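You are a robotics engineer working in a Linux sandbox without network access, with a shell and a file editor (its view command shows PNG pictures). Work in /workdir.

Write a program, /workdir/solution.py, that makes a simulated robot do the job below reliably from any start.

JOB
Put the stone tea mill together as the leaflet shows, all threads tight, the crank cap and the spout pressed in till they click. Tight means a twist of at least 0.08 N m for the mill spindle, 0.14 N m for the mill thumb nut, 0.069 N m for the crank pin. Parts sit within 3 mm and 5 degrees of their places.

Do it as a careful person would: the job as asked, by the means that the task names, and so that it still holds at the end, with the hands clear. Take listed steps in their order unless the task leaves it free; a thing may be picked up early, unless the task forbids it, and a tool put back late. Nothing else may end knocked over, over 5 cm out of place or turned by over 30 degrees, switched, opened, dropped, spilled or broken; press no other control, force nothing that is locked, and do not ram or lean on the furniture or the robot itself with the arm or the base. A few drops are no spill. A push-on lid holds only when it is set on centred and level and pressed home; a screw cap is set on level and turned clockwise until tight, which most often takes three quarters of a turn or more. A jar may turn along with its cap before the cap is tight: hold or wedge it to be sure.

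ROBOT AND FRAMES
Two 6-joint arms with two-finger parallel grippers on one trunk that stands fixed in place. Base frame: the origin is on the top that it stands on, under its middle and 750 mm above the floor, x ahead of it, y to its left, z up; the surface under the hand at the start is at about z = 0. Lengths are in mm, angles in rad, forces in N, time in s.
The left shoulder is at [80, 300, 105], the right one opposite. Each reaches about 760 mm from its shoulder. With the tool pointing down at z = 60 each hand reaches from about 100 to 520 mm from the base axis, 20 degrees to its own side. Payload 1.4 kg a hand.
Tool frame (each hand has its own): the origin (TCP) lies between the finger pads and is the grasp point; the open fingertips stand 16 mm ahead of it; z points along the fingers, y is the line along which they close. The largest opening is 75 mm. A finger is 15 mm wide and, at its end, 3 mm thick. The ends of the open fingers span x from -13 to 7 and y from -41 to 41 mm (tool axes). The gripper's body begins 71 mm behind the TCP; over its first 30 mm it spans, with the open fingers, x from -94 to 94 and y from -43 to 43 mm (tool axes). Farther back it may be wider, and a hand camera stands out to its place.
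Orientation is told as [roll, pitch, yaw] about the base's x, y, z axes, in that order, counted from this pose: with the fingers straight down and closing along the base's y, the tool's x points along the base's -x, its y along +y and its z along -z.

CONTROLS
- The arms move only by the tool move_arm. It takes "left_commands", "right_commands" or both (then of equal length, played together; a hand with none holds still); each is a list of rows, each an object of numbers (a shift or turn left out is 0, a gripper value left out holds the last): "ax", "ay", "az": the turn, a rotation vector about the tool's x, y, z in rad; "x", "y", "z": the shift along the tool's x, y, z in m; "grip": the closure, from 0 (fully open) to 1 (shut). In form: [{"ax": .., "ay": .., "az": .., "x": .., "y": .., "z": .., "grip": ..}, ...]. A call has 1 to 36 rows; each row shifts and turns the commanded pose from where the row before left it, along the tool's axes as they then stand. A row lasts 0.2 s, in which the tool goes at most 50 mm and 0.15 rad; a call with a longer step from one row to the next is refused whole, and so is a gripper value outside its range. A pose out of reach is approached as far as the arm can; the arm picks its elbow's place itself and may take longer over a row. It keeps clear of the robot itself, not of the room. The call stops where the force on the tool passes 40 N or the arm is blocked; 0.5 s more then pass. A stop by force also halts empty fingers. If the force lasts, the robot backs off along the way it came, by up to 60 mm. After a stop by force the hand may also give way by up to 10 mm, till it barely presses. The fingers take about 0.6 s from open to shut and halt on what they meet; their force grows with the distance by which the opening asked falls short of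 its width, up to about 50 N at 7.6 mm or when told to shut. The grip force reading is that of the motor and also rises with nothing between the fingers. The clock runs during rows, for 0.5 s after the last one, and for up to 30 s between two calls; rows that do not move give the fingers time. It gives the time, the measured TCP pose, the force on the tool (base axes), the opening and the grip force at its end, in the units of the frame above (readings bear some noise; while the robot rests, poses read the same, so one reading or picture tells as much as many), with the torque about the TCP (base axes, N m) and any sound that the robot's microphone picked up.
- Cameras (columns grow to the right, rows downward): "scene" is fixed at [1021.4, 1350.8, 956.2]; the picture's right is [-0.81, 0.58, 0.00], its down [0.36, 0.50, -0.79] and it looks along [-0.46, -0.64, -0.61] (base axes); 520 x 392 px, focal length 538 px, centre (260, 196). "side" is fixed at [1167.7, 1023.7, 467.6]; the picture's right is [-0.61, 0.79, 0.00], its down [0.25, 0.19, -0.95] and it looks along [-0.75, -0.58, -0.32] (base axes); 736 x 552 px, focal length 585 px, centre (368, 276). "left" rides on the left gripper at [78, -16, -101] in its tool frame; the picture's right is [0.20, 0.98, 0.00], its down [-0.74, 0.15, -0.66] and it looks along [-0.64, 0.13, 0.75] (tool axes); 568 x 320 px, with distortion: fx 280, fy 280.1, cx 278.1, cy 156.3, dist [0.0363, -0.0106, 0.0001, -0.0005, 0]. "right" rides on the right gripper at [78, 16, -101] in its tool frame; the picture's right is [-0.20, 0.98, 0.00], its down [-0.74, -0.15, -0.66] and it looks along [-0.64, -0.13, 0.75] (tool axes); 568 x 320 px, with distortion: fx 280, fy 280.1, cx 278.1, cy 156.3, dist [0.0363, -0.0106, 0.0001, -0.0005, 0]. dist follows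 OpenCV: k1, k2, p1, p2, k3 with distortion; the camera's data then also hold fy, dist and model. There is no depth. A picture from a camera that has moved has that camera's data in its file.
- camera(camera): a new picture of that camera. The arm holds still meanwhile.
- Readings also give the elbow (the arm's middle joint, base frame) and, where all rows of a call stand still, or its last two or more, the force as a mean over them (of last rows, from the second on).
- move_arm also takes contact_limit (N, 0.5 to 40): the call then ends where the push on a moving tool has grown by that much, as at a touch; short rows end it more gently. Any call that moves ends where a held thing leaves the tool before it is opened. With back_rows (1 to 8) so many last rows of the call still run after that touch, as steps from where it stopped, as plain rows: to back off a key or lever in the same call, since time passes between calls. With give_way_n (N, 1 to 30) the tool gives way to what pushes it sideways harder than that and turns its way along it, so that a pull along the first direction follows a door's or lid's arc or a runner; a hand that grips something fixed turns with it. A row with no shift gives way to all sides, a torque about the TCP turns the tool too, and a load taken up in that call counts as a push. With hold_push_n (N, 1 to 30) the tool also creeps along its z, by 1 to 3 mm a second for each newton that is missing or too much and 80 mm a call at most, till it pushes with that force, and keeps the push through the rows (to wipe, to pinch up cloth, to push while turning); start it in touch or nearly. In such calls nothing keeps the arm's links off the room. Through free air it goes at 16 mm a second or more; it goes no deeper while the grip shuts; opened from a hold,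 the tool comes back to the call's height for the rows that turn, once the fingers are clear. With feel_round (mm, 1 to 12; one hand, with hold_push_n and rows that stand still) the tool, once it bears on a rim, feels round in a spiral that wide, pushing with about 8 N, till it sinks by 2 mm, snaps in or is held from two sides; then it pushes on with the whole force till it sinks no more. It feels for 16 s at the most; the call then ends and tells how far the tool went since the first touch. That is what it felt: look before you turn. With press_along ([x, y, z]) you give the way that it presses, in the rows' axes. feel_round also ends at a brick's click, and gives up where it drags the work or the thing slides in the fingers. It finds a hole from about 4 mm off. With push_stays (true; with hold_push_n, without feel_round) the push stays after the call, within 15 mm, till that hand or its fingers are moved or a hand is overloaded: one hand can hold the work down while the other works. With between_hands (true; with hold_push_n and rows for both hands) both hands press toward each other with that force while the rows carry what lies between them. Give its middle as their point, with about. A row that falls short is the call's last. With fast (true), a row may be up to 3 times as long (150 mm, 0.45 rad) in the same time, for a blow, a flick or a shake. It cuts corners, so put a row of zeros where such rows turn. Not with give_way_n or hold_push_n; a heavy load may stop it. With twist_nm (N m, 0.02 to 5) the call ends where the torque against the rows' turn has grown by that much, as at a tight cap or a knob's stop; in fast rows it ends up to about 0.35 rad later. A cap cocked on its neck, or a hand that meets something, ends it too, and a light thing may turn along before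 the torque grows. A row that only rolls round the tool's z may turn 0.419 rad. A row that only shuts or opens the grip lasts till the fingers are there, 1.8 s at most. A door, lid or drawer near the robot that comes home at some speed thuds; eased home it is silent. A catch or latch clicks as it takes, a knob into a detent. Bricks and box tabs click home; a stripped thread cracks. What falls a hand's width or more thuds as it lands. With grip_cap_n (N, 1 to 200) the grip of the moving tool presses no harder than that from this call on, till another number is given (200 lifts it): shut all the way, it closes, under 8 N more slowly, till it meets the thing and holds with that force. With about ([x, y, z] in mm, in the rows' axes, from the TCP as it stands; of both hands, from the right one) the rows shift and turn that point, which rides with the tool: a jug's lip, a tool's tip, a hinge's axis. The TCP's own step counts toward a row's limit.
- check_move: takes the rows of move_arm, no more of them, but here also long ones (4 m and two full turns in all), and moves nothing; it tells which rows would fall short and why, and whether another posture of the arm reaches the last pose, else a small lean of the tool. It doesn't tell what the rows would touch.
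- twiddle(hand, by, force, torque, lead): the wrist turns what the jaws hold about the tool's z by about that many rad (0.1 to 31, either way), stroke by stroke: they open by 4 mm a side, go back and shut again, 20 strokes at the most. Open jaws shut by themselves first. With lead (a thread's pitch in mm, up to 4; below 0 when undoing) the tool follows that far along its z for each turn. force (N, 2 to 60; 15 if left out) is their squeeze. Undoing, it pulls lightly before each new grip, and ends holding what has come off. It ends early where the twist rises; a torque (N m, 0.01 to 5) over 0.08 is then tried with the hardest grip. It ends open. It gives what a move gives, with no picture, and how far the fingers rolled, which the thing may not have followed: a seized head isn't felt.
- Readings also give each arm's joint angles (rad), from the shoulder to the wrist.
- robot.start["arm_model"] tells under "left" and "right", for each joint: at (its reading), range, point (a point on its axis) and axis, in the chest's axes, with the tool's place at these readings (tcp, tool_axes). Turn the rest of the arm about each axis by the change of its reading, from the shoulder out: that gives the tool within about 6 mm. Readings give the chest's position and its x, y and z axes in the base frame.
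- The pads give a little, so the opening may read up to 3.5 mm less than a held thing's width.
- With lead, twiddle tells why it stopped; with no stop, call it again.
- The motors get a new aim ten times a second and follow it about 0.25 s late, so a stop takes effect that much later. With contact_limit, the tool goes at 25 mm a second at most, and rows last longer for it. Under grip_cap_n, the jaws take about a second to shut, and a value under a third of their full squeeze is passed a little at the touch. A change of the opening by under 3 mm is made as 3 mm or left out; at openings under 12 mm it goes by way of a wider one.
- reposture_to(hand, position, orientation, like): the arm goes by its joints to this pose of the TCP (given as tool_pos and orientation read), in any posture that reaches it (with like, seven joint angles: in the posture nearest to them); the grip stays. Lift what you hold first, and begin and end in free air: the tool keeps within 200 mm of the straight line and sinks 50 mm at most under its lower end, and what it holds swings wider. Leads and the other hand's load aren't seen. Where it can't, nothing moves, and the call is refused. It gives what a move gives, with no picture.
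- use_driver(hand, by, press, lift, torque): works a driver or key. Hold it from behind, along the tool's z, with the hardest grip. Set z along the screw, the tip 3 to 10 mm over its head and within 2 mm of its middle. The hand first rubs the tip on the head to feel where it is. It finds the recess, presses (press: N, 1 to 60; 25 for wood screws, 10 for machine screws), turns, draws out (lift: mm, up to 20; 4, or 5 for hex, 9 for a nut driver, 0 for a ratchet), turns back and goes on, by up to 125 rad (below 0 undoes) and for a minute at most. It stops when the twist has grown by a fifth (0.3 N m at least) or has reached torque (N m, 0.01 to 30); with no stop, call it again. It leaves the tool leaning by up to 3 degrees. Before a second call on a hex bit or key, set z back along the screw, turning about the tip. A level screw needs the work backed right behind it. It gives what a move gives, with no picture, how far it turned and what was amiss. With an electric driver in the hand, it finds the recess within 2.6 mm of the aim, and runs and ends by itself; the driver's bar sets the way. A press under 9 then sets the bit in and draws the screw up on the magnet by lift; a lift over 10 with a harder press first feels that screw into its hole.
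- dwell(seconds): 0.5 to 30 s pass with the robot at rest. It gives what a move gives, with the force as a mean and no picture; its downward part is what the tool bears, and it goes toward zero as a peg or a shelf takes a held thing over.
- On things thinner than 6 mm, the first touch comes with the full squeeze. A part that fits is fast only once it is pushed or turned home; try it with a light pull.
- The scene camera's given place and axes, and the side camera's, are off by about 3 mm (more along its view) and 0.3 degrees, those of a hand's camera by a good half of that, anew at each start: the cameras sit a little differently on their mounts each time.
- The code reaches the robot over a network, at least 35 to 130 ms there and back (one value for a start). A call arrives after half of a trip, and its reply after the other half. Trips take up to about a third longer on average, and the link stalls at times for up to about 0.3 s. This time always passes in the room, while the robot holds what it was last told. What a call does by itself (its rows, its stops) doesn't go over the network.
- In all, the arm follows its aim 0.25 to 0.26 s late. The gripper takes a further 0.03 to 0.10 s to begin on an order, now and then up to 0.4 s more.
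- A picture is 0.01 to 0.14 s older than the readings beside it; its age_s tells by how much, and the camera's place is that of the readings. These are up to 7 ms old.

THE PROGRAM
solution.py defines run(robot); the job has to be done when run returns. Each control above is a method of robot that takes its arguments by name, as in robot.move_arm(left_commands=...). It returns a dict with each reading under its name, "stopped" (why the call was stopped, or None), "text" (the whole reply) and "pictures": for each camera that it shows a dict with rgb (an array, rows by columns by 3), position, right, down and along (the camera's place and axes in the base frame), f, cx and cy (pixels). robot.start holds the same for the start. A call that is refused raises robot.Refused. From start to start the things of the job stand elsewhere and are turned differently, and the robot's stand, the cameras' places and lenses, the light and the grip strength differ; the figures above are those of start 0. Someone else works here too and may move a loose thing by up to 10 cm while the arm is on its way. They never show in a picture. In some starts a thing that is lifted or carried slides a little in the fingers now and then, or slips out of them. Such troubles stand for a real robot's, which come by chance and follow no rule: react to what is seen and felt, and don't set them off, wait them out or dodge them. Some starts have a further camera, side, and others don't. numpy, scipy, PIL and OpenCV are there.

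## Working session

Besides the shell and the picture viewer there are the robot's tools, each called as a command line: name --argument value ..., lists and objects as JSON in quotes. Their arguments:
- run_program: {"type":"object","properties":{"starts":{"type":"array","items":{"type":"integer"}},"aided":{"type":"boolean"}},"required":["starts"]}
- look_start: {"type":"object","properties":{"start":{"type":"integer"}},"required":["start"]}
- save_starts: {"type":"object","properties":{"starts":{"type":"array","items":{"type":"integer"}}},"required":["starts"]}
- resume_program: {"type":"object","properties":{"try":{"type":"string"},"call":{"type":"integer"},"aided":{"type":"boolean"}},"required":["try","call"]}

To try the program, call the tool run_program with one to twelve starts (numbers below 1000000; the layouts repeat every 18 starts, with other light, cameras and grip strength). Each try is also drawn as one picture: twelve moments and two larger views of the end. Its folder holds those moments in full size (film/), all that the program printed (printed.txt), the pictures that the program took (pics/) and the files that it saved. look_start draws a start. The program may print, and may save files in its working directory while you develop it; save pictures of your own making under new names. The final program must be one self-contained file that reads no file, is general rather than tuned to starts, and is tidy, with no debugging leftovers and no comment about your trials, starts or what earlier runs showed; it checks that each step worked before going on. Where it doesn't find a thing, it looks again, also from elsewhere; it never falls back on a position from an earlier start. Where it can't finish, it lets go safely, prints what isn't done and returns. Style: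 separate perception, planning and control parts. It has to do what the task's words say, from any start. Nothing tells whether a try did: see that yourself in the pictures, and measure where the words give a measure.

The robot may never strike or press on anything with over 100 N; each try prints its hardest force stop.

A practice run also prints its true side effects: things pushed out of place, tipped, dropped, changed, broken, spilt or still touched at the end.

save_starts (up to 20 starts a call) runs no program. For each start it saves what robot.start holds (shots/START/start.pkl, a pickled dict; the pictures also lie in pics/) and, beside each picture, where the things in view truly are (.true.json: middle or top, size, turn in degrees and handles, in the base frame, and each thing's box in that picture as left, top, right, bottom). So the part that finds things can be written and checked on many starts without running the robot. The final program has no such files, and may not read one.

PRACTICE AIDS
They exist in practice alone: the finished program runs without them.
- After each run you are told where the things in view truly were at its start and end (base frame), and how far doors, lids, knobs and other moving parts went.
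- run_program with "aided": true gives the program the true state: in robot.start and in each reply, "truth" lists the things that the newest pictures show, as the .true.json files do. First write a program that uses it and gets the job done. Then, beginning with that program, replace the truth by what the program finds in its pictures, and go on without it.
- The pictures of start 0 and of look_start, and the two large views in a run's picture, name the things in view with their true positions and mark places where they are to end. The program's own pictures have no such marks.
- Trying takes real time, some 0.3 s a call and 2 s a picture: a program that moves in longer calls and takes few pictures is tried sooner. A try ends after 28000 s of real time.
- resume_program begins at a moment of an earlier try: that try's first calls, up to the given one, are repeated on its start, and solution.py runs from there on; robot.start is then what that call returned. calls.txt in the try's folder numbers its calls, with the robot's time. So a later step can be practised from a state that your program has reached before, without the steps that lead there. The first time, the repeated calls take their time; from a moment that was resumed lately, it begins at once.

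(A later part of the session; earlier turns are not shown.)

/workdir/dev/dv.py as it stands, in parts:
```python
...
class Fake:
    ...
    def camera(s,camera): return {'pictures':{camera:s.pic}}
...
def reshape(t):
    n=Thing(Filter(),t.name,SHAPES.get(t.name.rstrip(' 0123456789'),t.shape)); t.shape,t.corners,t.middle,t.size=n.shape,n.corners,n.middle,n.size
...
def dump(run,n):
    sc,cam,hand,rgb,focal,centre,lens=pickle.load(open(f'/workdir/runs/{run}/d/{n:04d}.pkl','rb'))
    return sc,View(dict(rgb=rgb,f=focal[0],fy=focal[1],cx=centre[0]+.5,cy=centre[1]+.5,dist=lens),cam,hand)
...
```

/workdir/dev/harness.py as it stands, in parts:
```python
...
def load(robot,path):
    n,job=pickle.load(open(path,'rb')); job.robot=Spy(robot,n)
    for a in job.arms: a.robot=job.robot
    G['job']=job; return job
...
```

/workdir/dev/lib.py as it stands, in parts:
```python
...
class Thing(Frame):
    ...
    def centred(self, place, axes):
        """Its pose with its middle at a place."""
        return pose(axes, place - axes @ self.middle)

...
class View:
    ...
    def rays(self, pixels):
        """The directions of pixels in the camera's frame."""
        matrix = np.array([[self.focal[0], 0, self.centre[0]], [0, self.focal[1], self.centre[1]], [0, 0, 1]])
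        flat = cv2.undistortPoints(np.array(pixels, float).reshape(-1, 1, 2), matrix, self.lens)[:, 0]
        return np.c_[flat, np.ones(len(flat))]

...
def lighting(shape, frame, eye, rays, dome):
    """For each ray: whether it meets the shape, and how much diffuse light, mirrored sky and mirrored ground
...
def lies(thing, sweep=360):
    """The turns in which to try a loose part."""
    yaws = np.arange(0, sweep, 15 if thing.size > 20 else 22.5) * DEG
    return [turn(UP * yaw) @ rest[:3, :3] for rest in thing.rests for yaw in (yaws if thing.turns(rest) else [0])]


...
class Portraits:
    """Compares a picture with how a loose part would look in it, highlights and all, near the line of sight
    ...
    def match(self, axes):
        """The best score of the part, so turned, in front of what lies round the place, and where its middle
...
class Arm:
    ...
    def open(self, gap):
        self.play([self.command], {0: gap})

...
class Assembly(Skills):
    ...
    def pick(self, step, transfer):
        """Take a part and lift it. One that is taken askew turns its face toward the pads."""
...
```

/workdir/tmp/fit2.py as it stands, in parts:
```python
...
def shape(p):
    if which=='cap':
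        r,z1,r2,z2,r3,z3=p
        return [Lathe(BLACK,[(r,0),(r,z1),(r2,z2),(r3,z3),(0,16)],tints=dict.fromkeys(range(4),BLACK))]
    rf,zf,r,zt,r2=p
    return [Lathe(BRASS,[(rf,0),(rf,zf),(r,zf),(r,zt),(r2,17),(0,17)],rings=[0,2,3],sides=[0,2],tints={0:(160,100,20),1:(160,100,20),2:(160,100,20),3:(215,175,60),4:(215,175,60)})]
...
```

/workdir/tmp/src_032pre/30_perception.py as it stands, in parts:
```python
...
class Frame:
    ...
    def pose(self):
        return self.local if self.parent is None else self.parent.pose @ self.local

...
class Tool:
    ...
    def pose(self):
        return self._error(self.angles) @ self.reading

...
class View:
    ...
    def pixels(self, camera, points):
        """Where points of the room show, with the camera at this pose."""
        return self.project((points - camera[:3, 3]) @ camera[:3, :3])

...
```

```bash
cd /workdir; cp tmp/solution_031.py solution.py; grep -h -c DROPPED runs/033_start*/log.txt | paste -sd+ | bc; sed -n '/DROPPED crank cap row 8/,/FAILED cap/p' runs/033_start118/log.txt | grep -v "^ *[0-9]* *[0-9.]* [lr] " | cut -c1-220 | head -60
```

```text
DROPPED crank cap row 8 call 55
TROUBLE crank cap | dropped | call 55 in inner.bring
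  60        scan base!0.91(312,-91) board!1.04(245,94) stone!0.75(203,-340) cap- hopper!0.81(453,-243) lid!0.96(486,-337) bowl!0.93(199,229) sieve!0.94(282,243) spout!0.96(156,-217) cup!1.08(204,405) leaflet!0.96(664,-25
  63        scan base!0.91(312,-91) board!1.04(245,94) stone!0.75(203,-340) cap!1.01(213,0) hopper!0.81(453,-243) lid!0.96(486,-337) bowl!0.93(199,229) sieve!0.94(282,243) spout!0.96(156,-217) cup!1.08(204,405) leaflet!0
TRUTH cap call 63 ([219.0, -9.0, 8.0], -94.0) est (218,-5,10) tilt 90 trust 2
        plan transfer left cost 6.9 w20/44 stop (398,107) cpu6.4
  66        look reach_for.look   cam(0.8,-2.8,0.9) base=0.92 board=1.00 spindle=0.91 sleeve=0.84 stone=0.68 crank=0.05 pin=1.00 grip=0.91 spout=0.82 
  66        need cap=0.63 guesses 2 moved (-1.1,0.6,-0.1) 1.3deg
  66        look look.refit       cam(0.0,0.0,0.0) cap=0.56 
  66        refit cap share 0.63 -> True moved (-3.5,-0.4,-0.2) 20.0deg tilt 90 cpu1.2
TROUBLE crank cap | the crank cap lies otherwise than planned | call 66 in inner.bring.pick.reach_for.approach
TRUTH cap call 68 ([219.0, -9.0, 8.0], -94.0) est (215,-3,10) tilt 90 trust 2
        plan transfer left cost 7.0 w20/44 stop (398,107) cpu7.1
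  71        look reach_for.look   cam(-1.1,-0.4,0.1) base=0.88 board=0.99 spindle=0.76 sleeve=0.75 crank=0.05 pin=0.73 grip=0.90 
  71        need cap=0.71 guesses 2 moved (12.5,-8.2,-0.1) 179.4deg
TROUBLE crank cap | the crank cap lies otherwise than planned | call 71 in inner.bring.pick.reach_for.approach
TRUTH cap call 72 ([219.0, -9.0, 8.0], -94.0) est (214,-4,10) tilt 90 trust 2
        plan transfer left cost 7.0 w20/44 stop (192,-82) cpu6.1
  75        look reach_for.look   cam(-0.9,0.5,0.0) base=0.73 board=1.00 spindle=0.82 sleeve=0.70 crank=0.45 nut=0.64 pin=0.69 grip=0.90 lid=0.62 leaflet=0.86 
  75        need cap=0.45 guesses 2 moved (0.0,0.2,-0.4) 0.3deg
  75        look look.refit       cam(0.0,-0.0,0.0) cap=0.65 
  75        refit cap share 0.45 -> True moved (-1.0,0.7,0.3) 7.3deg tilt 90 cpu1.0
  77        look reach_for.look   cam(-1.8,-0.3,-0.2) base=0.90 board=1.00 spindle=0.80 pin=0.76 grip=0.96 hopper=0.25 lid=0.64 leaflet=0.90 
  77        need cap=0.52 guesses 2 moved (-0.4,0.0,0.1) 0.5deg
  77        look look.refit       cam(0.0,0.0,0.0) cap=0.51 
  77        refit cap share 0.52 -> True moved (-1.4,-0.7,0.1) 7.8deg tilt 90 cpu1.3
TROUBLE crank cap | the left arm is at the end of its reach | call 78 in inner.bring.pick.reach_for.approach.go
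TRUTH cap call 80 ([219.0, -9.0, 8.0], -94.0) est (211,-4,10) tilt 90 trust 2
        plan transfer right cost 7.1 w20/44 stop (407,-357) cpu7.7
  85        look reach_for.look   cam(-0.4,0.4,-0.3) base=0.93 board=1.00 spindle=0.85 sleeve=0.89 stone=0.62 crank=0.05 grip=0.88 spout=0.88 
  85        need cap=0.61 guesses 2 moved (3.6,0.2,-0.0) 1.8deg
  85        look look.refit       cam(0.0,0.0,0.0) cap=0.49 
  85        refit cap share 0.61 -> True moved (-1.3,-2.7,0.1) 32.0deg tilt 90 cpu1.3
TROUBLE crank cap | the crank cap lies otherwise than planned | call 85 in inner.bring.pick.reach_for.approach
TRUTH cap call 86 ([219.0, -9.0, 8.0], -94.0) est (216,-3,10) tilt 90 trust 2
        plan transfer left cost 1.8 w20/44 stop (189,-75) cpu7.5
  91        look reach_for.look   cam(0.1,0.2,0.2) base=0.86 board=0.98 sleeve=0.73 stone=0.81 crank=0.28 pin=0.81 grip=0.88 spout=0.71 leaflet=1.00 
  91        need cap=0.53 guesses 2 moved (0.1,2.3,-0.9) 0.9deg
  91        look look.refit       cam(0.0,0.0,0.0) cap=0.37 
  91        refit cap share 0.53 -> True moved (0.0,2.6,0.9) 12.0deg tilt 90 cpu1.2
  93        look reach_for.look   cam(-0.1,0.4,0.0) base=0.95 board=0.86 sleeve=0.82 stone=0.66 crank=0.34 nut=0.68 grip=0.81 spout=0.73 
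  93        need cap=0.43 guesses 2 moved (0.0,0.0,0.0) 0.0deg
  93        look look.refit       cam(0.0,0.0,0.0) cap=0.42 
  93        refit cap share 0.43 -> True moved (-30.8,28.6,9.7) 8.1deg tilt 90 cpu1.3
TROUBLE crank cap | the crank cap lies otherwise than planned | call 93 in inner.bring.pick.reach_for.approach
TRUTH cap call 95 ([219.0, -9.0, 8.0], -94.0) est (183,29,20) tilt 90 trust 2
        plan transfer left cost 1.9 w20/44 stop (401,136) cpu7.6
  98        look reach_for.look   cam(-0.5,-0.0,-0.5) base=0.72 board=1.00 spindle=0.81 sleeve=0.77 stone=0.74 crank=0.31 nut=0.82 pin=0.81 grip=0.85 lid=0.60 spout=0.87 
  98        need cap=0.34 guesses 2 moved (0.0,0.0,0.0) 0.0deg
  98        look look.refit       cam(0.0,0.0,0.0) cap=0.42 
  98        refit cap share 0.34 -> True moved (21.5,-31.9,-9.7) 86.8deg tilt 90 cpu1.3
TROUBLE crank cap | the crank cap lies otherwise than planned | call 98 in inner.bring.pick.reach_for.approach
TRUTH cap call 99 ([219.0, -9.0, 8.0], -94.0) est (215,-2,10) tilt 90 trust 2
        plan transfer right cost 7.2 w15/39 stop (407,-351) cpu7.0
 104        look reach_for.look   cam(-0.1,0.4,-1.0) base=1.00 board=1.00 spindle=0.88 sleeve=0.74 pin=0.92 grip=0.94 bowl=0.96 sieve=0.79 
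 104        need cap=0.23 guesses 2 moved (0.0,0.0,0.0) 0.0deg
 104        look look.refit       cam(0.0,0.0,0.0) cap=0.32 
 104        refit cap share 0.23 -> True moved (8.1,1.2,-9.8) 101.5deg tilt 0 cpu1.2
TROUBLE crank cap | the crank cap lies otherwise than planned | call 104 in inner.bring.pick.reach_for.approach
FAILED cap the crank cap lies otherwise than plannedbash: bc: command not found
```

```bash
cd /workdir; diff <(cat tmp/src_031/33_portraits.py) src/33_portraits.py | grep '^<' | cut -c1-130 | head -60; echo ....; diff tmp/src_031/35_finding.py src/35_finding.py | grep '^<' | cut -c1-130 | head -70
```

```text
< def climb(view, thing, place, axes):
<     """Shift and turn a part by ever smaller steps till its portrait is most like the picture. It is taken to lie
<     flat unless it clearly looks tilted."""
<         portraits = Portraits(view, thing, place, 3.5)
<         score, place = portraits.match(axes)
<             other, middle = portraits.match(axes @ turn(step * way))
<     other, middle = portraits.match(flat)
<     tilted = other < score - 0.05 and np.linalg.norm(turn_vector(flat.T @ axes)) > 20 * DEG
<         along = unit(place - self.eye)
<         right = unit(np.cross(camera[:3, 1], along))
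<         self.axes, self.reach = step * np.array([np.cross(along, right), right]), int(reach / step)
<         self.slopes = [slope * self.covered[..., None] for slope in self._slopes(self.tints)]
<         self.energy = sum((slope ** 2).sum(-1) for slope in self.slopes)
<         frame = pose(axes, self.place - axes @ self.thing.middle)
<         own = (np.maximum(sum((slope ** 2).sum(-1) for slope in slopes), 3.2 * soft * (1 - soft)) * weights).sum()
<         turns, grounds = lies(self.thing, 180), np.percentile(self.seen[self.covered], (20, 80), axis=0)
<         scores = np.array([np.max([self._scores(*layers, ground) for ground in grounds], 0)
<                            for layers in map(self._paint, turns)], np.float32)
....
<         self.scene, self.tools, self.scores = scene, tools, {}
<         """The share of a thing that lies open in the picture."""
<         return np.mean(view.covers(camera, points) & self._past_arms(camera[:3, 3], points)
<                        & self.scene.open_to(camera[:3, 3], points, self.scene.family(thing)))
< 
<     def _past_arms(self, eye, points):
<         """Which points no arm hides from the eye, leaving aside the links that carry the eye."""
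<         links = np.vstack([tool.kinematics.spheres(tool.angles[None])[0, :, :3] for tool in self.tools]) - eye
<         links, rays = links[np.linalg.norm(links, axis=1) > 200], points - eye
<         shares = (rays @ links.T / (rays ** 2).sum(1)[:, None]).clip(0, 1)
<         return np.linalg.norm(shares[..., None] * rays[:, None] - links, axis=-1).min(1) > 36
<             fit = self._adopt(view, thing, frame) - 0.25 * (1 - thing.nearness(frame[:3, 3]))
<         camera, sightings = view.camera.pose, []
<         for _, place, axes in sorted(sightings, key=lambda one: -one[0] - 0.2 * thing.nearness(one[1])):
<         fits = [(score - 0.4 * (1 - thing.nearness(frame[:3, 3])), frame) for score, frame in filter(None, fits)]
<     @staticmethod
<     def _trials(view, thing, places):
<         return [trial[1:] for trial in sorted(trials, key=lambda one: -one[0] - 0.2 * thing.nearness(one[1]))]
<             score, place, axes = climb(view, thing, carry(frame, thing.middle), axes)
<         frame = pose(axes, eye + min(reach[0], 1) * ray - axes @ thing.middle)
```

```bash
cd /workdir; cat runs/033_start*/log.txt | grep -c "^DROPPED"; cat runs/033_start*/log.txt | grep -c "^FAILED"; for a in "108 DROPPED.crank.cap FAILED.cap" "111 DROPPED.crank.grip FAILED.grip" "114 DROPPED.brass.sleeve FAILED.sleeve"; do set -- $a; echo "=== $1"; sed -n "/$2/,/$3/p" runs/033_start$1/log.txt | grep -E "refit (cap|grip|sleeve)|need|TRUTH|TROUBLE" | cut -c1-110 | sed 's/  */ /g' | head -34; done; ls runs/033_start118/v | head -5; ls runs/033_start118/d | head -5; grep -n "FALLS" src/20_models.py; grep -n "self.rests" src/30_perception.py
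```

```text
67
11
=== 108
TROUBLE crank cap | dropped | call 295 in inner.bring
TRUTH cap call 303 ([388.0, 350.0, 18.0], 91.0) est (381,350,17) tilt 0 trust 2
 306 need cap=0.56 guesses 1 moved (-0.2,-0.2,0.4) 0.1deg
 306 refit cap share 0.56 -> True moved (-1.3,-1.5,4.4) 28.8deg tilt 29 cpu1.3
TROUBLE crank cap | the crank cap lies otherwise than planned | call 306 in inner.bring.pick.reach_for.approac
TRUTH cap call 308 ([388.0, 350.0, 18.0], 91.0) est (378,345,21) tilt 29 trust 2
 311 need cap=0.64 guesses 1 moved (0.8,-0.3,-0.1) 0.2deg
 311 refit cap share 0.64 -> True moved (4.1,10.0,-14.3) 29.0deg tilt 0 cpu1.3
TROUBLE crank cap | the crank cap lies otherwise than planned | call 311 in inner.bring.pick.reach_for.approac
TRUTH cap call 312 ([388.0, 350.0, 18.0], 91.0) est (385,358,8) tilt 0 trust 2
 315 need cap=0.37 guesses 1 moved (0.0,0.0,0.0) 0.0deg
 315 refit cap share 0.37 -> True moved (-1.6,3.9,9.8) 123.4deg tilt 90 cpu0.9
TROUBLE crank cap | the crank cap lies otherwise than planned | call 315 in inner.bring.pick.reach_for.approac
TRUTH cap call 316 ([388.0, 350.0, 18.0], 91.0) est (382,354,10) tilt 90 trust 2
 319 need cap=0.32 guesses 2 moved (0.0,0.0,0.0) 0.0deg
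 319 refit cap share 0.32 -> True moved (1.7,-14.4,8.3) 111.4deg tilt 90 cpu1.1
TROUBLE crank cap | the crank cap lies otherwise than planned | call 319 in inner.bring.pick.reach_for.approac
TRUTH cap call 321 ([388.0, 350.0, 18.0], 91.0) est (378,351,18) tilt 90 trust 2
 324 need cap=0.39 guesses 2 moved (0.0,0.0,0.0) 0.0deg
 324 refit cap share 0.39 -> True moved (-0.3,-0.7,-4.4) 32.6deg tilt 60 cpu1.4
TROUBLE crank cap | the crank cap lies otherwise than planned | call 324 in inner.bring.pick.reach_for.approac
TRUTH cap call 325 ([388.0, 350.0, 18.0], 91.0) est (380,351,18) tilt 60 trust 2
 328 need cap=0.56 guesses 2 moved (0.2,-0.1,-0.2) 0.7deg
 328 refit cap share 0.56 -> True moved (-0.5,-0.3,-0.8) 7.2deg tilt 54 cpu1.3
 330 need cap=0.59 guesses 2 moved (0.2,0.6,-0.0) 1.9deg
 330 refit cap share 0.59 -> True moved (0.2,-0.8,-1.8) 4.5deg tilt 56 cpu1.3
 339 need cap=0.74 guesses 4 moved (-2.8,2.8,2.6) 1.7deg
 344 need cap=0.59 guesses 1 moved (9.0,5.1,0.0) 0.0deg
 344 refit cap share 0.59 -> True moved (0.1,1.0,-0.0) 0.1deg tilt 0 cpu1.3
 347 need cap=0.57 guesses 1 moved (0.2,-0.8,0.0) 0.1deg
 347 refit cap share 0.57 -> True moved (-3.1,2.4,5.4) 33.9deg tilt 34 cpu1.0
TROUBLE crank cap | the crank cap lies otherwise than planned | call 347 in inner.bring.pick.reach_for.approac
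=== 111
TROUBLE crank grip | dropped | call 166 in inner.bring
TRUTH grip call 174 ([338.0, 353.0, 22.0], 100.0) est (332,353,12) tilt 90 trust 2
 177 need grip=0.50 guesses 2 moved (-1.1,44.1,-0.0) 179.1deg
 177 refit grip share 0.50 -> True moved (0.3,-3.2,20.5) 30.7deg tilt 121 cpu2.0
TROUBLE crank grip | the crank grip lies otherwise than planned | call 177 in inner.bring.pick.reach_for.appro
TRUTH grip call 179 ([338.0, 353.0, 22.0], 100.0) est (331,353,21) tilt 121 trust 2
 182 need grip=0.56 guesses 2 moved (-0.2,-0.6,0.1) 0.6deg
 182 refit grip share 0.56 -> True moved (-0.2,1.7,-0.2) 2.2deg tilt 119 cpu1.7
 184 need grip=0.72 guesses 2 moved (-0.0,-0.7,0.3) 0.0deg
 192 need grip=0.44 guesses 25 moved (0.0,0.0,0.0) 0.0deg
 197 need grip=0.72 guesses 2 moved (-6.4,43.9,0.1) 179.6deg
 202 need grip=0.82 guesses 2 moved (0.6,-43.5,-0.0) 179.4deg
TROUBLE crank grip | the crank grip lies otherwise than planned | call 202 in inner.bring.pick.reach_for.appro
TRUTH grip call 204 ([158.0, 25.0, 12.0], -1.0) est (149,27,12) tilt 90 trust 2
 209 need grip=0.71 guesses 2 moved (0.6,42.5,-0.0) 179.7deg
TROUBLE crank grip | the crank grip lies otherwise than planned | call 209 in inner.bring.pick.reach_for.appro
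TRUTH grip call 211 ([158.0, 25.0, 12.0], -1.0) est (149,25,12) tilt 90 trust 2
 216 need grip=0.78 guesses 2 moved (-1.0,-41.8,0.0) 179.6deg
TROUBLE crank grip | the crank grip lies otherwise than planned | call 216 in inner.bring.pick.reach_for.appro
TRUTH grip call 218 ([158.0, 25.0, 12.0], -1.0) est (149,28,12) tilt 90 trust 2
 223 need grip=0.81 guesses 2 moved (0.7,41.9,0.0) 180.0deg
TROUBLE crank grip | the crank grip lies otherwise than planned | call 223 in inner.bring.pick.reach_for.appro
TRUTH grip call 224 ([158.0, 25.0, 12.0], -1.0) est (149,26,12) tilt 90 trust 2
 229 need grip=0.82 guesses 2 moved (-1.0,-43.5,0.0) 179.6deg
TROUBLE crank grip | the crank grip lies otherwise than planned | call 229 in inner.bring.pick.reach_for.appro
=== 114
TROUBLE brass sleeve | dropped | call 136 in inner.bring
TRUTH sleeve call 147 ([314.0, 433.0, 21.0], 129.0) est (312,434,20) tilt 90 trust 2
 150 need sleeve=0.92 guesses 0 moved (0.6,-0.4,-0.2) 0.8deg
 152 need sleeve=0.94 guesses 0 moved (0.4,-0.5,-0.3) 0.3deg
TROUBLE brass sleeve | something is in the left hand's way | call 155 in inner.bring.pick.reach_for.settle
TRUTH sleeve call 158 ([314.0, 433.0, 21.0], 129.0) est (313,433,20) tilt 90 trust 2
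 161 need sleeve=0.81 guesses 0 moved (-0.8,0.7,0.4) 0.4deg
 163 need sleeve=0.84 guesses 0 moved (-0.3,-0.1,0.2) 0.2deg
 175 need sleeve=0.91 guesses 0 moved (0.2,-0.2,0.9) 0.5deg
 180 need sleeve=0.85 guesses 0 moved (0.4,-0.3,0.2) 0.1deg
 185 need sleeve=0.76 guesses 2 moved (20.1,-35.6,-0.0) 179.8deg
TROUBLE brass sleeve | the brass sleeve lies otherwise than planned | call 185 in inner.bring.pick.reach_for.a
TRUTH sleeve call 187 ([231.0, 204.0, 11.0], 30.0) est (228,204,11) tilt 90 trust 2
 192 need sleeve=0.79 guesses 2 moved (-0.0,0.4,-0.1) 0.2deg
 194 need sleeve=0.76 guesses 2 moved (-20.2,35.2,-0.0) 179.9deg
TROUBLE brass sleeve | the brass sleeve lies otherwise than planned | call 194 in inner.bring.pick.reach_for.a
TRUTH sleeve call 196 ([231.0, 204.0, 11.0], 30.0) est (228,205,11) tilt 90 trust 2
 201 need sleeve=0.80 guesses 2 moved (19.7,-34.8,-0.0) 179.8deg
TROUBLE brass sleeve | the brass sleeve lies otherwise than planned | call 201 in inner.bring.pick.reach_for.a
TRUTH sleeve call 203 ([231.0, 204.0, 11.0], 30.0) est (228,205,11) tilt 90 trust 2
 208 need sleeve=0.77 guesses 2 moved (-20.1,34.7,-0.0) 179.9deg
TROUBLE brass sleeve | the brass sleeve lies otherwise than planned | call 208 in inner.bring.pick.reach_for.a
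TRUTH sleeve call 209 ([231.0, 204.0, 11.0], 30.0) est (228,205,11) tilt 90 trust 2
 214 need sleeve=0.79 guesses 2 moved (0.2,0.2,0.0) 0.4deg
 216 need sleeve=0.76 guesses 2 moved (19.9,-34.8,0.0) 179.8deg
TROUBLE brass sleeve | the brass sleeve lies otherwise than planned | call 216 in inner.bring.pick.reach_for.a
0000.jpg
0003.jpg
0006.jpg
0009.jpg
0012.jpg
0000.pkl
0003.pkl
0006.pkl
0009.pkl
0012.pkl
98:FALLS = {"mill spindle": [(0, 90, 0)], "brass sleeve": [(0, 90, 0)], "mill thumb nut": [(0, 90, 0), (0, 180, 0)],
100:        self.rests = [np.eye(4)] + [laid(self.corners, np.array(fall) * DEG) for fall in FALLS.get(name, ())]
111:        return max(self.rests, key=lambda rest: rest[2, :3] @ axes[2, :3])
119:        return self.rest is not self.rests[0]
```

```bash
cd /workdir; for a in "116 DROPPED.crank.cap FAILED.cap cap" "111 DROPPED.brass.sleeve FAILED.cap sleeve"; do set -- $a; echo "=== $1"; sed -n "/$2/,/$3/p" runs/033_start$1/log.txt | grep -E "scan|refit (cap|grip|sleeve)|need|TRUTH|TROUBLE" | sed -E 's/scan .*(sleeve[-?!][^ ]*).*/scan \1/; s/scan .*(cap[-?!][^ ]*).*/scan \1/' | cut -c1-110 | sed 's/  */ /g' | head -24; done; echo; sed -n '/FAILED sleeve/,/FAILED cap/p' runs/033_start114/log.txt | grep -E "scan|refit cap|need|TRUTH|TROUBLE" | sed -E 's/scan .*(cap[-?!][^ ]*).*/scan \1/'| cut -c1-110 | sed 's/  */ /g' | head -14; cat dev/sheet.py | head -20; sed -n 1,30p dev/rp.py
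```

```text
=== 116
TROUBLE crank cap | dropped | call 348 in inner.bring
 353 scan sleeve!1.02(401,61)
 356 scan sleeve!1.02(401,61)
TRUTH cap call 356 ([182.0, 53.0, 18.0], -98.0) est (41,51,10) tilt 90 trust 2
TROUBLE crank cap | the left arm has no clear way | call 361 in inner.bring.pick.reach_for.travel
TRUTH cap call 362 ([182.0, 53.0, 18.0], -98.0) est (41,51,10) tilt 90 trust 2
TROUBLE crank cap | the left arm has no clear way | call 367 in inner.bring.pick.reach_for.travel
TRUTH cap call 368 ([182.0, 53.0, 18.0], -98.0) est (41,51,10) tilt 90 trust 2
TROUBLE crank cap | the left arm has no clear way | call 373 in inner.bring.pick.reach_for.travel
TRUTH cap call 374 ([182.0, 53.0, 18.0], -98.0) est (41,51,10) tilt 90 trust 2
TROUBLE crank cap | the left arm has no clear way | call 379 in inner.bring.pick.reach_for.travel
TRUTH cap call 380 ([182.0, 53.0, 18.0], -98.0) est (41,51,10) tilt 90 trust 2
TROUBLE crank cap | the left arm has no clear way | call 385 in inner.bring.pick.reach_for.travel
TRUTH cap call 386 ([182.0, 53.0, 18.0], -98.0) est (41,51,10) tilt 90 trust 2
 389 need cap=0.41 guesses 2 moved (0.0,0.0,0.0) 0.0deg
 389 refit cap share 0.41 -> True moved (3.2,2.9,-0.0) 0.0deg tilt 90 cpu1.3
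 391 need cap=0.39 guesses 2 moved (0.0,0.0,0.0) 0.0deg
 391 refit cap share 0.39 -> True moved (-0.5,-0.0,0.0) 8.0deg tilt 90 cpu1.5
TROUBLE crank cap | the left arm is at the end of its reach | call 392 in inner.bring.pick.reach_for.approach.
TRUTH cap call 394 ([182.0, 53.0, 18.0], -98.0) est (45,54,10) tilt 90 trust 2
TROUBLE crank cap | the left arm has no clear way | call 399 in inner.bring.pick.reach_for.travel
TRUTH cap call 400 ([182.0, 53.0, 18.0], -98.0) est (45,54,10) tilt 90 trust 2
TROUBLE crank cap | the left arm has no clear way | call 405 in inner.bring.pick.reach_for.travel
TRUTH cap call 406 ([182.0, 53.0, 18.0], -98.0) est (45,54,10) tilt 90 trust 2
=== 111
TROUBLE brass sleeve | dropped | call 289 in inner.bring
 294 scan sleeve-
 297 scan base!0.95(272,456) board!1.01(335,272) stone!0.98(410,727) nut!0.78(399,521) pin!1.18(226,694
TRUTH sleeve call 297 ([275.0, 307.0, 33.0], 95.0) est (267,305,30) tilt 1 trust 2
 300 need sleeve=0.29 guesses 1 moved (0.0,0.0,0.0) 0.0deg
TROUBLE brass sleeve | the brass sleeve isn't where it was | call 300 in inner.bring.pick.reach_for.look
 305 scan sleeve-
 308 scan sleeve?
 311 scan base!0.95(272,456) board!0.92(335,272) stone!0.98(410,727) nut!0.78(399,521) pin!1.18(226,693
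TRUTH sleeve call 311 ([275.0, 307.0, 33.0], 95.0) est (268,312,30) tilt 0 trust 2
 314 need sleeve=0.44 guesses 1 moved (0.0,0.0,0.0) 0.0deg
TROUBLE brass sleeve | the brass sleeve isn't where it was | call 314 in inner.bring.pick.reach_for.look
 318 scan sleeve-
 321 scan base!0.95(272,456) board!0.92(335,272) stone!0.98(410,727) nut!0.78(399,521) pin!1.18(226,693
TRUTH sleeve call 321 ([275.0, 307.0, 33.0], 95.0) est (267,306,30) tilt 2 trust 2
 324 need sleeve=0.23 guesses 1 moved (0.0,0.0,0.0) 0.0deg
TROUBLE brass sleeve | the brass sleeve isn't where it was | call 324 in inner.bring.pick.reach_for.look
 328 scan sleeve-
 331 scan base!0.95(273,456) board!0.92(336,272) stone!0.98(410,727) nut!0.78(399,521) pin!1.18(226,694
TRUTH sleeve call 331 ([275.0, 307.0, 33.0], 95.0) est (267,306,31) tilt 2 trust 2
 334 need sleeve=0.36 guesses 1 moved (0.0,0.0,0.0) 0.0deg
TROUBLE brass sleeve | the brass sleeve isn't where it was | call 334 in inner.bring.pick.reach_for.look
 338 scan sleeve-
 341 scan sleeve?

TRUTH cap call 219 ([491.0, 405.0, 8.0], 85.0) est (418,399,17) tilt 0 trust 2
 222 need cap=0.12 guesses 1 moved (0.0,0.0,0.0) 0.0deg
TROUBLE crank cap | the crank cap isn't where it was | call 222 in inner.bring.pick.reach_for.look
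 226 scan cap!0.97(481,396)
TRUTH cap call 226 ([491.0, 405.0, 8.0], 85.0) est (486,402,10) tilt 90 trust 2
 229 need cap=0.35 guesses 2 moved (0.0,0.0,0.0) 0.0deg
 229 refit cap share 0.35 -> True moved (-2.6,8.2,0.0) 23.8deg tilt 90 cpu1.0
TROUBLE crank cap | the crank cap lies otherwise than planned | call 229 in inner.bring.pick.reach_for.approac
TRUTH cap call 230 ([491.0, 405.0, 8.0], 85.0) est (485,408,10) tilt 90 trust 2
 233 need cap=0.42 guesses 2 moved (0.0,0.0,0.0) 0.0deg
 233 refit cap share 0.42 -> True moved (0.2,7.0,0.1) 44.0deg tilt 90 cpu1.1
TROUBLE crank cap | the crank cap lies otherwise than planned | call 233 in inner.bring.pick.reach_for.approac
TRUTH cap call 234 ([491.0, 405.0, 8.0], 85.0) est (486,409,10) tilt 90 trust 2
 237 need cap=0.39 guesses 2 moved (0.0,0.0,0.0) 0.0deg
import sys,pickle,cv2,numpy as np,glob,os,re
def nat(s): return [int(t) if t.isdigit() else t for t in re.split(r'(\d+)',s)]
def sheet(files,out,cols=3,scale=1.0):
    ims=[]
    for f in files:
        if f.endswith('.pkl'): im=np.ascontiguousarray(pickle.load(open(f,'rb'))['pic']['rgb'][:,:,::-1])
        else: im=cv2.imread(f)
        im=cv2.resize(im,None,fx=scale,fy=scale,interpolation=cv2.INTER_CUBIC if scale>=1 else cv2.INTER_AREA)
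        cv2.putText(im,os.path.basename(f)[:-4],(4,16),0,.5,(0,255,255),1)
        ims.append(im)
    h=max(i.shape[0] for i in ims);w=max(i.shape[1] for i in ims)
    ims=[cv2.copyMakeBorder(i,0,h-i.shape[0],0,w-i.shape[1],0) for i in ims]
    while len(ims)%cols: ims.append(np.zeros_like(ims[0]))
    cv2.imwrite(out,np.vstack([np.hstack(ims[i:i+cols]) for i in range(0,len(ims),cols)]))
if __name__=='__main__':
    sheet(sorted(sys.argv[4:],key=nat),sys.argv[1],int(sys.argv[2]),float(sys.argv[3]))
"""replay the finder on dumps"""
from dv import *
class FakeTool:
    def __init__(s,k,a): s.kinematics,s.angles=k,a; s.pose=k.forward(a)[0]
_r=Fake(0); KIN=[Kinematics(_r.start,s) for s in('left','right')]
def renew(sc):
    for t in sc.things.values():
        n=Thing(Filter(),t.name,SHAPES[t.name]); t.shape,t.corners,t.middle,t.size,t.outline,t.rests=n.shape,n.corners,n.middle,n.size,n.outline,n.rests
        if not hasattr(t,'anchor'): t.anchor=None
def finder(sc,v):
    tools=[FakeTool(k,k.solve(arm_pose(type('A',(),dict(kinematics=k)),20*DEG,290,330,50*DEG))[0]) for k in KIN]
    if v.hand:
        T=v.camera.parent; T.load=getattr(T,'load',0.); tools[int(T.kinematics.base[1]<0)]=T
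    return Finder(sc,tools)
def matches(run,n,name,anchor):
    sc,v=dump(run,n); renew(sc); F=finder(sc,v); t=sc[name]; t.trust=0; t.anchor=np.array(anchor,float); out=[]
    for k,rest in enumerate(t.rests):
        for s,fr,c in F._matches(v,t,rest,None): out.append((round(s,2),k,carry(fr,t.middle).round(),bool(c)))
    return sorted(out,key=lambda a:-a[0]),sc,v
```

```bash
cd /workdir; sed -n 96,101p src/20_models.py; grep -n '"brass sleeve":\|"crank grip":\|"crank cap":' src/20_models.py | cut -c1-190; grep -n "def choose" -A22 src/30_perception.py; grep -n "def stir" -A8 src/30_perception.py; grep -n "def frozen" -A16 src/*.py | cut -d- -f3-; grep -n "def dump" -A10 dev/dv.py
cat > tmp/k1.py <<'P'
import sys; sys.path.insert(0,'/workdir/dev')
from rp import *
rows=[]
for run,ns,fix in (('033_start118',(63,66,71,75,77,85,91,93,104),(217,-5,8)),('033_start108',(303,306,311,315,319,324,328,330),(381,350,18)),('033_start114',(226,229,233,237,241,245),(487,406,8)),('033_start116',(356,389,391),(42,52,10))):
    ims=[]
    for n in ns:
        sc,v=dump(run,n); x,y=v.pixels(v.camera.pose,np.array([fix],float))[0]
        r=int(26*v.focal[0]/np.linalg.norm(v.camera.pose[:3,3]-fix)); im=cv2.getRectSubPix(np.float32(v.image),(2*r,2*r),(float(x),float(y)))
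        ims.append(cv2.resize(im,(130,130),interpolation=cv2.INTER_CUBIC)[:,:,::-1])
    rows.append(np.hstack(ims+[0*ims[0]]*(9-len(ims))))
cv2.imwrite('tmp/k1.png',np.vstack(rows).clip(0,255).astype(np.uint8))
P
python3 tmp/k1.py
```

```text
TURNED = ("leaflet", "mill base", "peg board", "runner stone", SPOUT)
# The ways in which parts can lie once they have fallen, as turns in degrees.
FALLS = {"mill spindle": [(0, 90, 0)], "brass sleeve": [(0, 90, 0)], "mill thumb nut": [(0, 90, 0), (0, 180, 0)],
         "crank pin": [(0, 94, 0)], "crank grip": [(0, 90, 0)], "crank cap": [(0, 90, 0), (0, 180, 0)],
         "copper hopper": [(0, 82, 0)], SPOUT: [(90, 0, 0), (-90, 0, 0), (180, 0, 0)]}
# How these parts take the light: the matt colour, that of the highlights, the share in which they mirror what is
35:    "brass sleeve": [
54:    "crank grip": [
57:    "crank cap": [
89:    "mill spindle": ((148, 128, 98), (0, 0, 25), 7), "brass sleeve": ((155, 115, 55), (0, 0, 22), 10),
91:    "crank grip": ((115, 78, 60), (0, 0, 24), 11), "crank cap": ((70, 72, 75), (0, 0, 9), 8)}
98:FALLS = {"mill spindle": [(0, 90, 0)], "brass sleeve": [(0, 90, 0)], "mill thumb nut": [(0, 90, 0), (0, 180, 0)],
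99:         "crank pin": [(0, 94, 0)], "crank grip": [(0, 90, 0)], "crank cap": [(0, 90, 0), (0, 180, 0)],
106:    "brass sleeve": ((0, 0, 0), (220, 235, 160), (0.9, 0.62, 0.2), 0),
108:    "crank grip": ((190, 105, 78), (15, 20, 30), (0, 0, 0), 0),
109:    "crank cap": ((30, 30, 34), (48, 56, 65), (0.15, 0.15, 0.15), 0.4),
112:PEGS = {"brass sleeve": (34, 68, 10), "crank grip": (34, 0, 10), "crank cap": (34, -68, 10),
537:    def choose(self, view, things, guesses, least):
538-        """Fit things as they are, and unless that fits well also after each guess at how they moved. A fit's
539-        share is lessened by its guess's handicap and by how unlikely a shift it took. Keep the best fit if its
540-        share is at least as asked, and return that share; 1 if the picture doesn't show them."""
541-        before = best = self.state
542-        top, block = 0.0, things[0].block
543-        for handicap, guess in [(0, None), *guesses]:
544-            if top + handicap < 0.9:
545-                if guess:
546-                    guess()
547-                mean, cov, _ = self.state
548-                share = np.mean(list(self.observe(view, things, 0).values()) or [0 if guess else 1])
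549-                moved = (self.estimate.mean - mean)[block]
550-                share -= handicap + 0.02 * np.clip(moved @ np.linalg.pinv(cov[block, block], 1e-9) @ moved - 4, 0, 12)
551-                if share > top:
552-                    top, best = share, self.state
553-                self.state = before
554-        if top >= least:
555-            self.state = best
556-        return top
557-
558-    def _first_guess(self, view, thing, edges):
559-        """A thing's likely shift in the picture, and how many pixels its edges may be off from there."""
149:    def stir(self, across, along=0.0, yaw=0.0, swing=0.0):
150-        """Allow for a chance move on what it lies on, after a guessed swing about the vertical."""
151-        level = shift(*carry(self.local @ inverse(self.rest), (0, 0, 0)))
152-        self.loosen(spread(across, along, 0, yaw * self.turns(self.rest)), level, np.r_[[0] * 5, swing])
153-
154-    def lay(self, frame, across, yaw):
155-        """Take it to lie at about this pose, by itself."""
156-        self.put(None, frame, spread(0.3, 0.3, 0.002, 0))
157-        self.stir(across, 0, yaw)
src/30_perception.py:267:    def frozen(self, bodies):
        """The same picture, with its camera staying where it is now and the edges of the bodies struck out."""
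        view, camera = copy(self), self.camera.pose
        rays = self.rays(np.mgrid[:self.size[1], :self.size[0]][::-1].reshape(2, -1).T) @ camera[:3, :3].T
        depths = np.minimum(cast(bodies, camera[:3, 3], rays)[0], camera[2, 3] / np.maximum(-rays[:, 2], 0.01))
        creases = np.abs(cv2.Laplacian(depths.reshape(self.size[::-1]), -1)) > 0.5
        view.telling = 1 - cv2.dilate(np.float32(creases), np.ones((3, 3)))
        view.camera, view._gradients = SimpleNamespace(pose=camera), {}
        return view

    def pixels(self, camera, points):
        """Where points of the room show, with the camera at this pose."""
        return self.project((points - camera[:3, 3]) @ camera[:3, :3])

    def covers(self, camera, points, margin=3):
        """Which points of the room lie in the picture and not behind the hand."""
        pixels = self.pixels(camera, points)
59:def dump(run,n):
60-    sc,cam,hand,rgb,focal,centre,lens=pickle.load(open(f'/workdir/runs/{run}/d/{n:04d}.pkl','rb'))
61-    return sc,View(dict(rgb=rgb,f=focal[0],fy=focal[1],cx=centre[0]+.5,cy=centre[1]+.5,dist=lens),cam,hand)
62-def replay(s):
63-    """survey of run 013: job, truth and a generator of views"""
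64-    st,rec,truth=pickle.load(open(f'/workdir/runs/013_start{s}/survey.pkl','rb'))
65-    r=Fake(s%18); r.start=st; job=Assembly(r)
66-    def views():
67-        for side,rep,p in rec:
68-            if side=='scene':
69-                cam=Frame(job.scene.estimate); cam.put(None,picture_pose(p),spread(3,5,.005,.005)); yield side,View(p,cam)
```

View /workdir/tmp/k1.png

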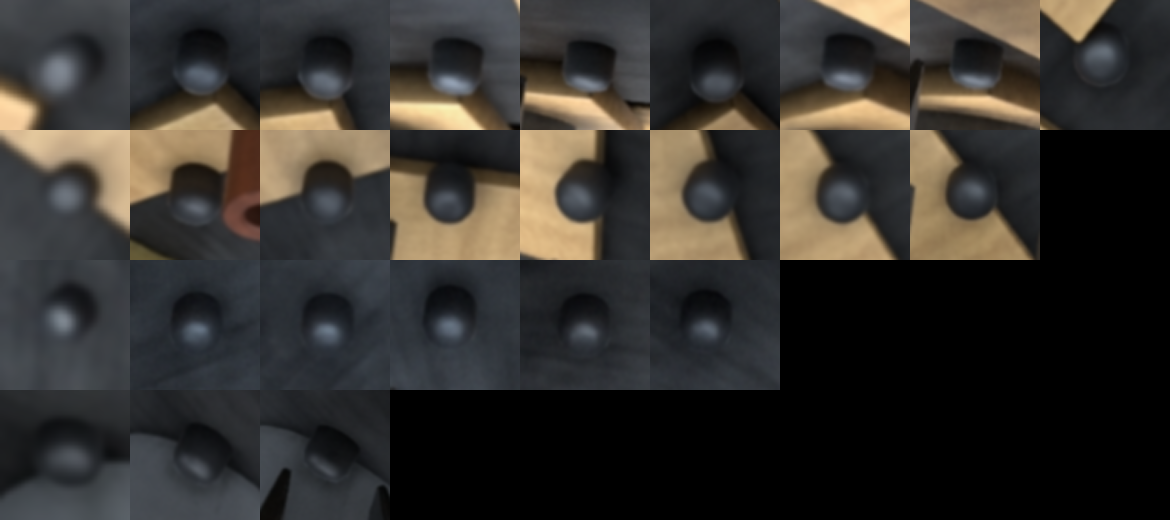

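```bash
cd /workdir; sed -n 35,37p src/20_models.py; sed -n 54,60p src/20_models.py; sed -n 101,110p src/20_models.py
cat > tmp/k2.py <<'P'
import sys; sys.path.insert(0,'/workdir/dev')
from rp import *
import re
cases=[]
for f in sorted(glob.glob('runs/029_*/log.txt')+glob.glob('runs/033_*/log.txt')):
    run=f.split('/')[1]; tr=None; prev=''; dropped=False
    for l in open(f):
        if l.startswith('DROPPED crank cap'): dropped=True
        m=re.match(r'TRUTH cap call (\d+) \(\[(.*?)\], (.*?)\) est \((.*?)\) tilt (\d+)',l)
        if m: tr=(np.array(eval(m[2])),float(m[3]),np.array(eval(m[4]),float),int(m[1]))
        if re.match(r' *\d+ +[\d.]+ [lr] pick.close',l) or l.startswith('====='): tr=None
        m=re.match(r' *(\d+) +need cap=([\d.]+)',l)
        if m and tr and 'reach_for.look' in prev and dropped and np.linalg.norm((tr[0]-tr[2])[:2])<18: cases.append((run,int(m[1]),tr,float(m[2])))
        prev=l
data=[];ims=[]
for run,n,tr,share in cases:
    sc,v=dump(run,n); t=sc['crank cap']
    if not t.adrift: continue
    pl=np.r_[tr[2][:2],tr[0][2]]; v.camera=SimpleNamespace(pose=v.camera.pose); data.append((run,n,tr,share,t,v,pl))
    x,y=v.pixels(v.camera.pose,pl[None])[0]; r=int(22*v.focal[0]/np.linalg.norm(v.camera.pose[:3,3]-pl))
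    im=cv2.resize(cv2.getRectSubPix(np.float32(v.image),(2*r,2*r),(float(x),float(y))),(90,90),interpolation=cv2.INTER_CUBIC)[:,:,::-1].clip(0,255).astype(np.uint8).copy()
    cv2.putText(im,'%d z%d'%(len(data)-1,tr[0][2]),(2,10),0,.38,(0,255,255),1); ims.append(im)
pickle.dump([(a,b,c,d,Portraits(v,t,pl,9)) for a,b,c,d,t,v,pl in data],open('tmp/k2.pkl','wb'))
while len(ims)%13: ims.append(0*ims[0])
cv2.imwrite('tmp/k2.png',np.vstack([np.hstack(ims[i:i+13]) for i in range(0,len(ims),13)])); print(len(data))
P
python3 tmp/k2.py
```

```text
    "brass sleeve": [
        Lathe(BRASS, [(10.75, 0), (10.75, 39.8), (7.6, 39.8), (7.6, 0)], rings=[0, 1, 2],
              tints={0: (170, 105, 25), 2: (60, 30, 8)}, shiny=True, under=[(10.75, 0)])],
    "crank grip": [
        Lathe(ROSEWOOD, [(11.8, 0), (11.8, 44), (6.4, 44), (6.4, 0)], rings=[0, 1, 2], tints={2: (35, 18, 15)},
              under=[(11.8, 0)])],
    "crank cap": [
        Lathe(BLACK, [(9.8, 0), (9.8, 10.6), (8.5, 13.6), (5.1, 15.4), (0, 16)], tints=dict.fromkeys(range(4), BLACK),
              under=blind(3.8, 8, 9.8))],
    "copper hopper": [
# How these parts take the light: the matt colour, that of the highlights, the share in which they mirror what is
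# round them, and how much their tops bulge.
FINISHES = {
    "mill spindle": ((0, 0, 0), (200, 205, 215), (0.9, 0.88, 0.87), 0),
    "crank pin": ((0, 0, 0), (200, 205, 215), (0.9, 0.88, 0.87), 0),
    "brass sleeve": ((0, 0, 0), (220, 235, 160), (0.9, 0.62, 0.2), 0),
    "mill thumb nut": ((0, 0, 0), (280, 290, 200), (0.9, 0.62, 0.2), 0.4),
    "crank grip": ((190, 105, 78), (15, 20, 30), (0, 0, 0), 0),
    "crank cap": ((30, 30, 34), (48, 56, 65), (0.15, 0.15, 0.15), 0.4),
    "copper hopper": ((0, 0, 0), (280, 250, 170), (0.95, 0.44, 0.21), 0),
40
```

View /workdir/tmp/k2.png

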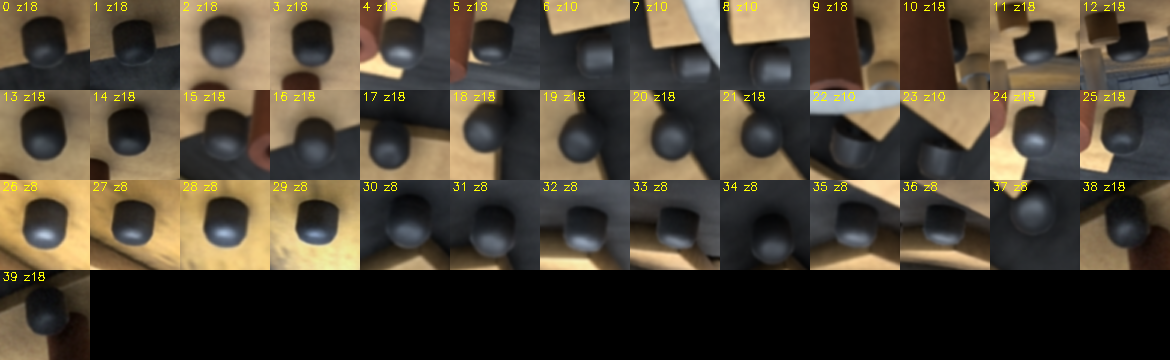

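```bash
cd /workdir; cat > tmp/k3.py <<'P'
import sys; sys.path.insert(0,'/workdir/dev')
import os; os.environ['OMP_NUM_THREADS']='1'
from rp import *
import lib; cv2.setNumThreads(1)
D=[(i,tr[0][2]==10,P) for i,(run,n,tr,sh,P) in enumerate(pickle.load(open('tmp/k2.pkl','rb'))) if i in (0,4,5,6,7,8,13,15,16,17,18,19,20,22,23,24,26,27,30,31,32,33,34,35,37,38)]
for run,ns,fix in (('033_start114',(226,229,237,245),(487,406,8)),('033_start116',(389,391),(42,52,8)),('033_start118',(63,),(217,-5,8))):
    for n in ns:
        sc,v=dump(run,n); D.append((n,False,Portraits(v,sc['crank cap'],np.array(fix,float),9)))
t=D[0][2].thing; L=lies(t); cls=np.array([0 if a[2,2]>.5 else 2 if a[2,2]<-.5 else 1 for a in L])
# light layers are independent of the finish: cache them
for _,_,P in D:
    P.cache={}
    for dome in (0.4,):
        P.lights=[lighting(t.shape,t.centred(P.place,a),P.eye,P.rays.reshape(-1,3),dome).reshape(*P.rays.shape[:2],5) for a in L]
def paint(P,k,matte,gloss,mirror,ex):
    filled,shade,diffuse,sky,ground=np.split(P.lights[k],5,-1)
    return filled, shade*(diffuse*matte+sky**ex*gloss+(1-ground)*130*mirror), shade*ground*mirror
def ev(m,g,r,ex):
    R=[]
    for i,ly,P in D:
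        S=[]
        for k,a in enumerate(L):
            P._paint=lambda axes: paint(P,k,np.array([1,1,1.13])*m,np.array([.86,1,1.16])*g,np.ones(3)*r,ex); S.append(P.match(a)[0])
        S=np.array(S); R.append((ly,S[cls==int(ly)].max(),S[cls==int(ly)].max()-S[cls!=int(ly)].max()))
    R=np.array(R); U,Y=R[R[:,0]==0],R[R[:,0]==1]
    print((m,g,r,ex),'up: score %.2f margin %.3f min %.2f wrong %d/%d | lying: score %.2f margins %s'%(U[:,1].mean(),U[:,2].mean(),U[:,2].min(),(U[:,2]<0).sum(),len(U),Y[:,1].mean(),Y[:,2].round(2)),flush=True)
for p in eval(sys.argv[1]): ev(*p)
P
(python3 tmp/k3.py "[(30,56,.15,1),(30,56,.05,1),(20,56,.05,1),(20,90,.05,1),(30,56,.15,3),(30,56,.0,1),(12,56,.1,1)]" > tmp/k3a.out 2>&1 &) ; python3 tmp/k3.py "[(30,56,.05,3),(20,70,.05,3),(20,70,.05,2),(30,40,.05,2),(40,56,.0,3),(30,70,.05,6),(45,40,0,2)]"; sleep 3; cat tmp/k3a.out
```

```text
Traceback (most recent call last):
  File "/workdir/tmp/k3.py", line 14, in <module>
    P.lights=[lighting(t.shape,t.centred(P.place,a),P.eye,P.rays.reshape(-1,3),dome).reshape(*P.rays.shape[:2],5) for a in L]
              ~~~~~~~~^^^^^^^^^^^^^^^^^^^^^^^^^^^^^^^^^^^^^^^^^^^^^^^^^^^^^^^^^^^^^^
  File "/workdir/dev/lib.py", line 1128, in lighting
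    normals = solid.normals(points, faces[met])
  File "/workdir/dev/lib.py", line 234, in normals
    return self.slants[faces, 1:] * unit((points - self.at) * (1, 1, 0)) - self.slants[faces, :1] * UP
           ^^^^^^^^^^^
AttributeError: 'Lathe' object has no attribute 'slants'
Traceback (most recent call last):
  File "/workdir/tmp/k3.py", line 14, in <module>
    P.lights=[lighting(t.shape,t.centred(P.place,a),P.eye,P.rays.reshape(-1,3),dome).reshape(*P.rays.shape[:2],5) for a in L]
              ~~~~~~~~^^^^^^^^^^^^^^^^^^^^^^^^^^^^^^^^^^^^^^^^^^^^^^^^^^^^^^^^^^^^^^
  File "/workdir/dev/lib.py", line 1128, in lighting
    normals = solid.normals(points, faces[met])
  File "/workdir/dev/lib.py", line 234, in normals
    return self.slants[faces, 1:] * unit((points - self.at) * (1, 1, 0)) - self.slants[faces, :1] * UP
           ^^^^^^^^^^^
AttributeError: 'Lathe' object has no attribute 'slants'
```

```bash
cd /workdir; sed -i 's/^t=D\[0\]\[2\].thing; /t=D[-1][2].thing; [setattr(d[2],"thing",t) for d in D]; /' tmp/k3.py
(python3 tmp/k3.py "[(30,56,.15,1),(30,56,.05,1),(20,56,.05,1),(20,90,.05,1),(30,56,.15,3),(30,56,.0,1),(12,56,.1,1)]" > tmp/k3a.out 2>&1 &) ; python3 tmp/k3.py "[(30,56,.05,3),(20,70,.05,3),(20,70,.05,2),(30,40,.05,2),(40,56,.0,3),(30,70,.05,6),(45,40,0,2)]"; sleep 3; cat tmp/k3a.out
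```

```text
(30, 56, 0.05, 3) up: score 0.71 margin -0.028 min -0.14 wrong 20/28 | lying: score 0.63 margins [0.03 0.14 0.08 0.1  0.08]
(20, 70, 0.05, 3) up: score 0.69 margin -0.033 min -0.17 wrong 18/28 | lying: score 0.62 margins [0.05 0.16 0.12 0.06 0.09]
(20, 70, 0.05, 2) up: score 0.69 margin -0.029 min -0.14 wrong 18/28 | lying: score 0.62 margins [0.06 0.15 0.1  0.07 0.09]
(30, 40, 0.05, 2) up: score 0.72 margin -0.023 min -0.13 wrong 20/28 | lying: score 0.64 margins [0.03 0.13 0.07 0.1  0.08]
(40, 56, 0.0, 3) up: score 0.70 margin -0.030 min -0.15 wrong 19/28 | lying: score 0.63 margins [0.04 0.14 0.09 0.09 0.07]
(30, 70, 0.05, 6) up: score 0.71 margin -0.030 min -0.14 wrong 19/28 | lying: score 0.63 margins [0.01 0.16 0.08 0.09 0.07]
(45, 40, 0, 2) up: score 0.71 margin -0.022 min -0.14 wrong 19/28 | lying: score 0.62 margins [0.06 0.1  0.08 0.08 0.08]
(30, 56, 0.15, 1) up: score 0.73 margin -0.009 min -0.12 wrong 15/28 | lying: score 0.60 margins [0.01 0.04 0.07 0.05 0.1 ]
(30, 56, 0.05, 1) up: score 0.72 margin -0.014 min -0.12 wrong 18/28 | lying: score 0.63 margins [0.03 0.09 0.08 0.07 0.11]
(20, 56, 0.05, 1) up: score 0.71 margin -0.016 min -0.12 wrong 17/28 | lying: score 0.63 margins [0.05 0.13 0.07 0.07 0.08]
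(20, 90, 0.05, 1) up: score 0.70 margin -0.019 min -0.12 wrong 18/28 | lying: score 0.62 margins [0.07 0.11 0.08 0.05 0.08]
(30, 56, 0.15, 3) up: score 0.72 margin -0.021 min -0.14 wrong 18/28 | lying: score 0.60 margins [0.01 0.07 0.05 0.06 0.09]
(30, 56, 0.0, 1) up: score 0.71 margin -0.019 min -0.13 wrong 19/28 | lying: score 0.64 margins [0.04 0.12 0.08 0.09 0.11]
(12, 56, 0.1, 1) up: score 0.71 margin -0.011 min -0.12 wrong 15/28 | lying: score 0.62 margins [0.06 0.13 0.08 0.04 0.06]
```

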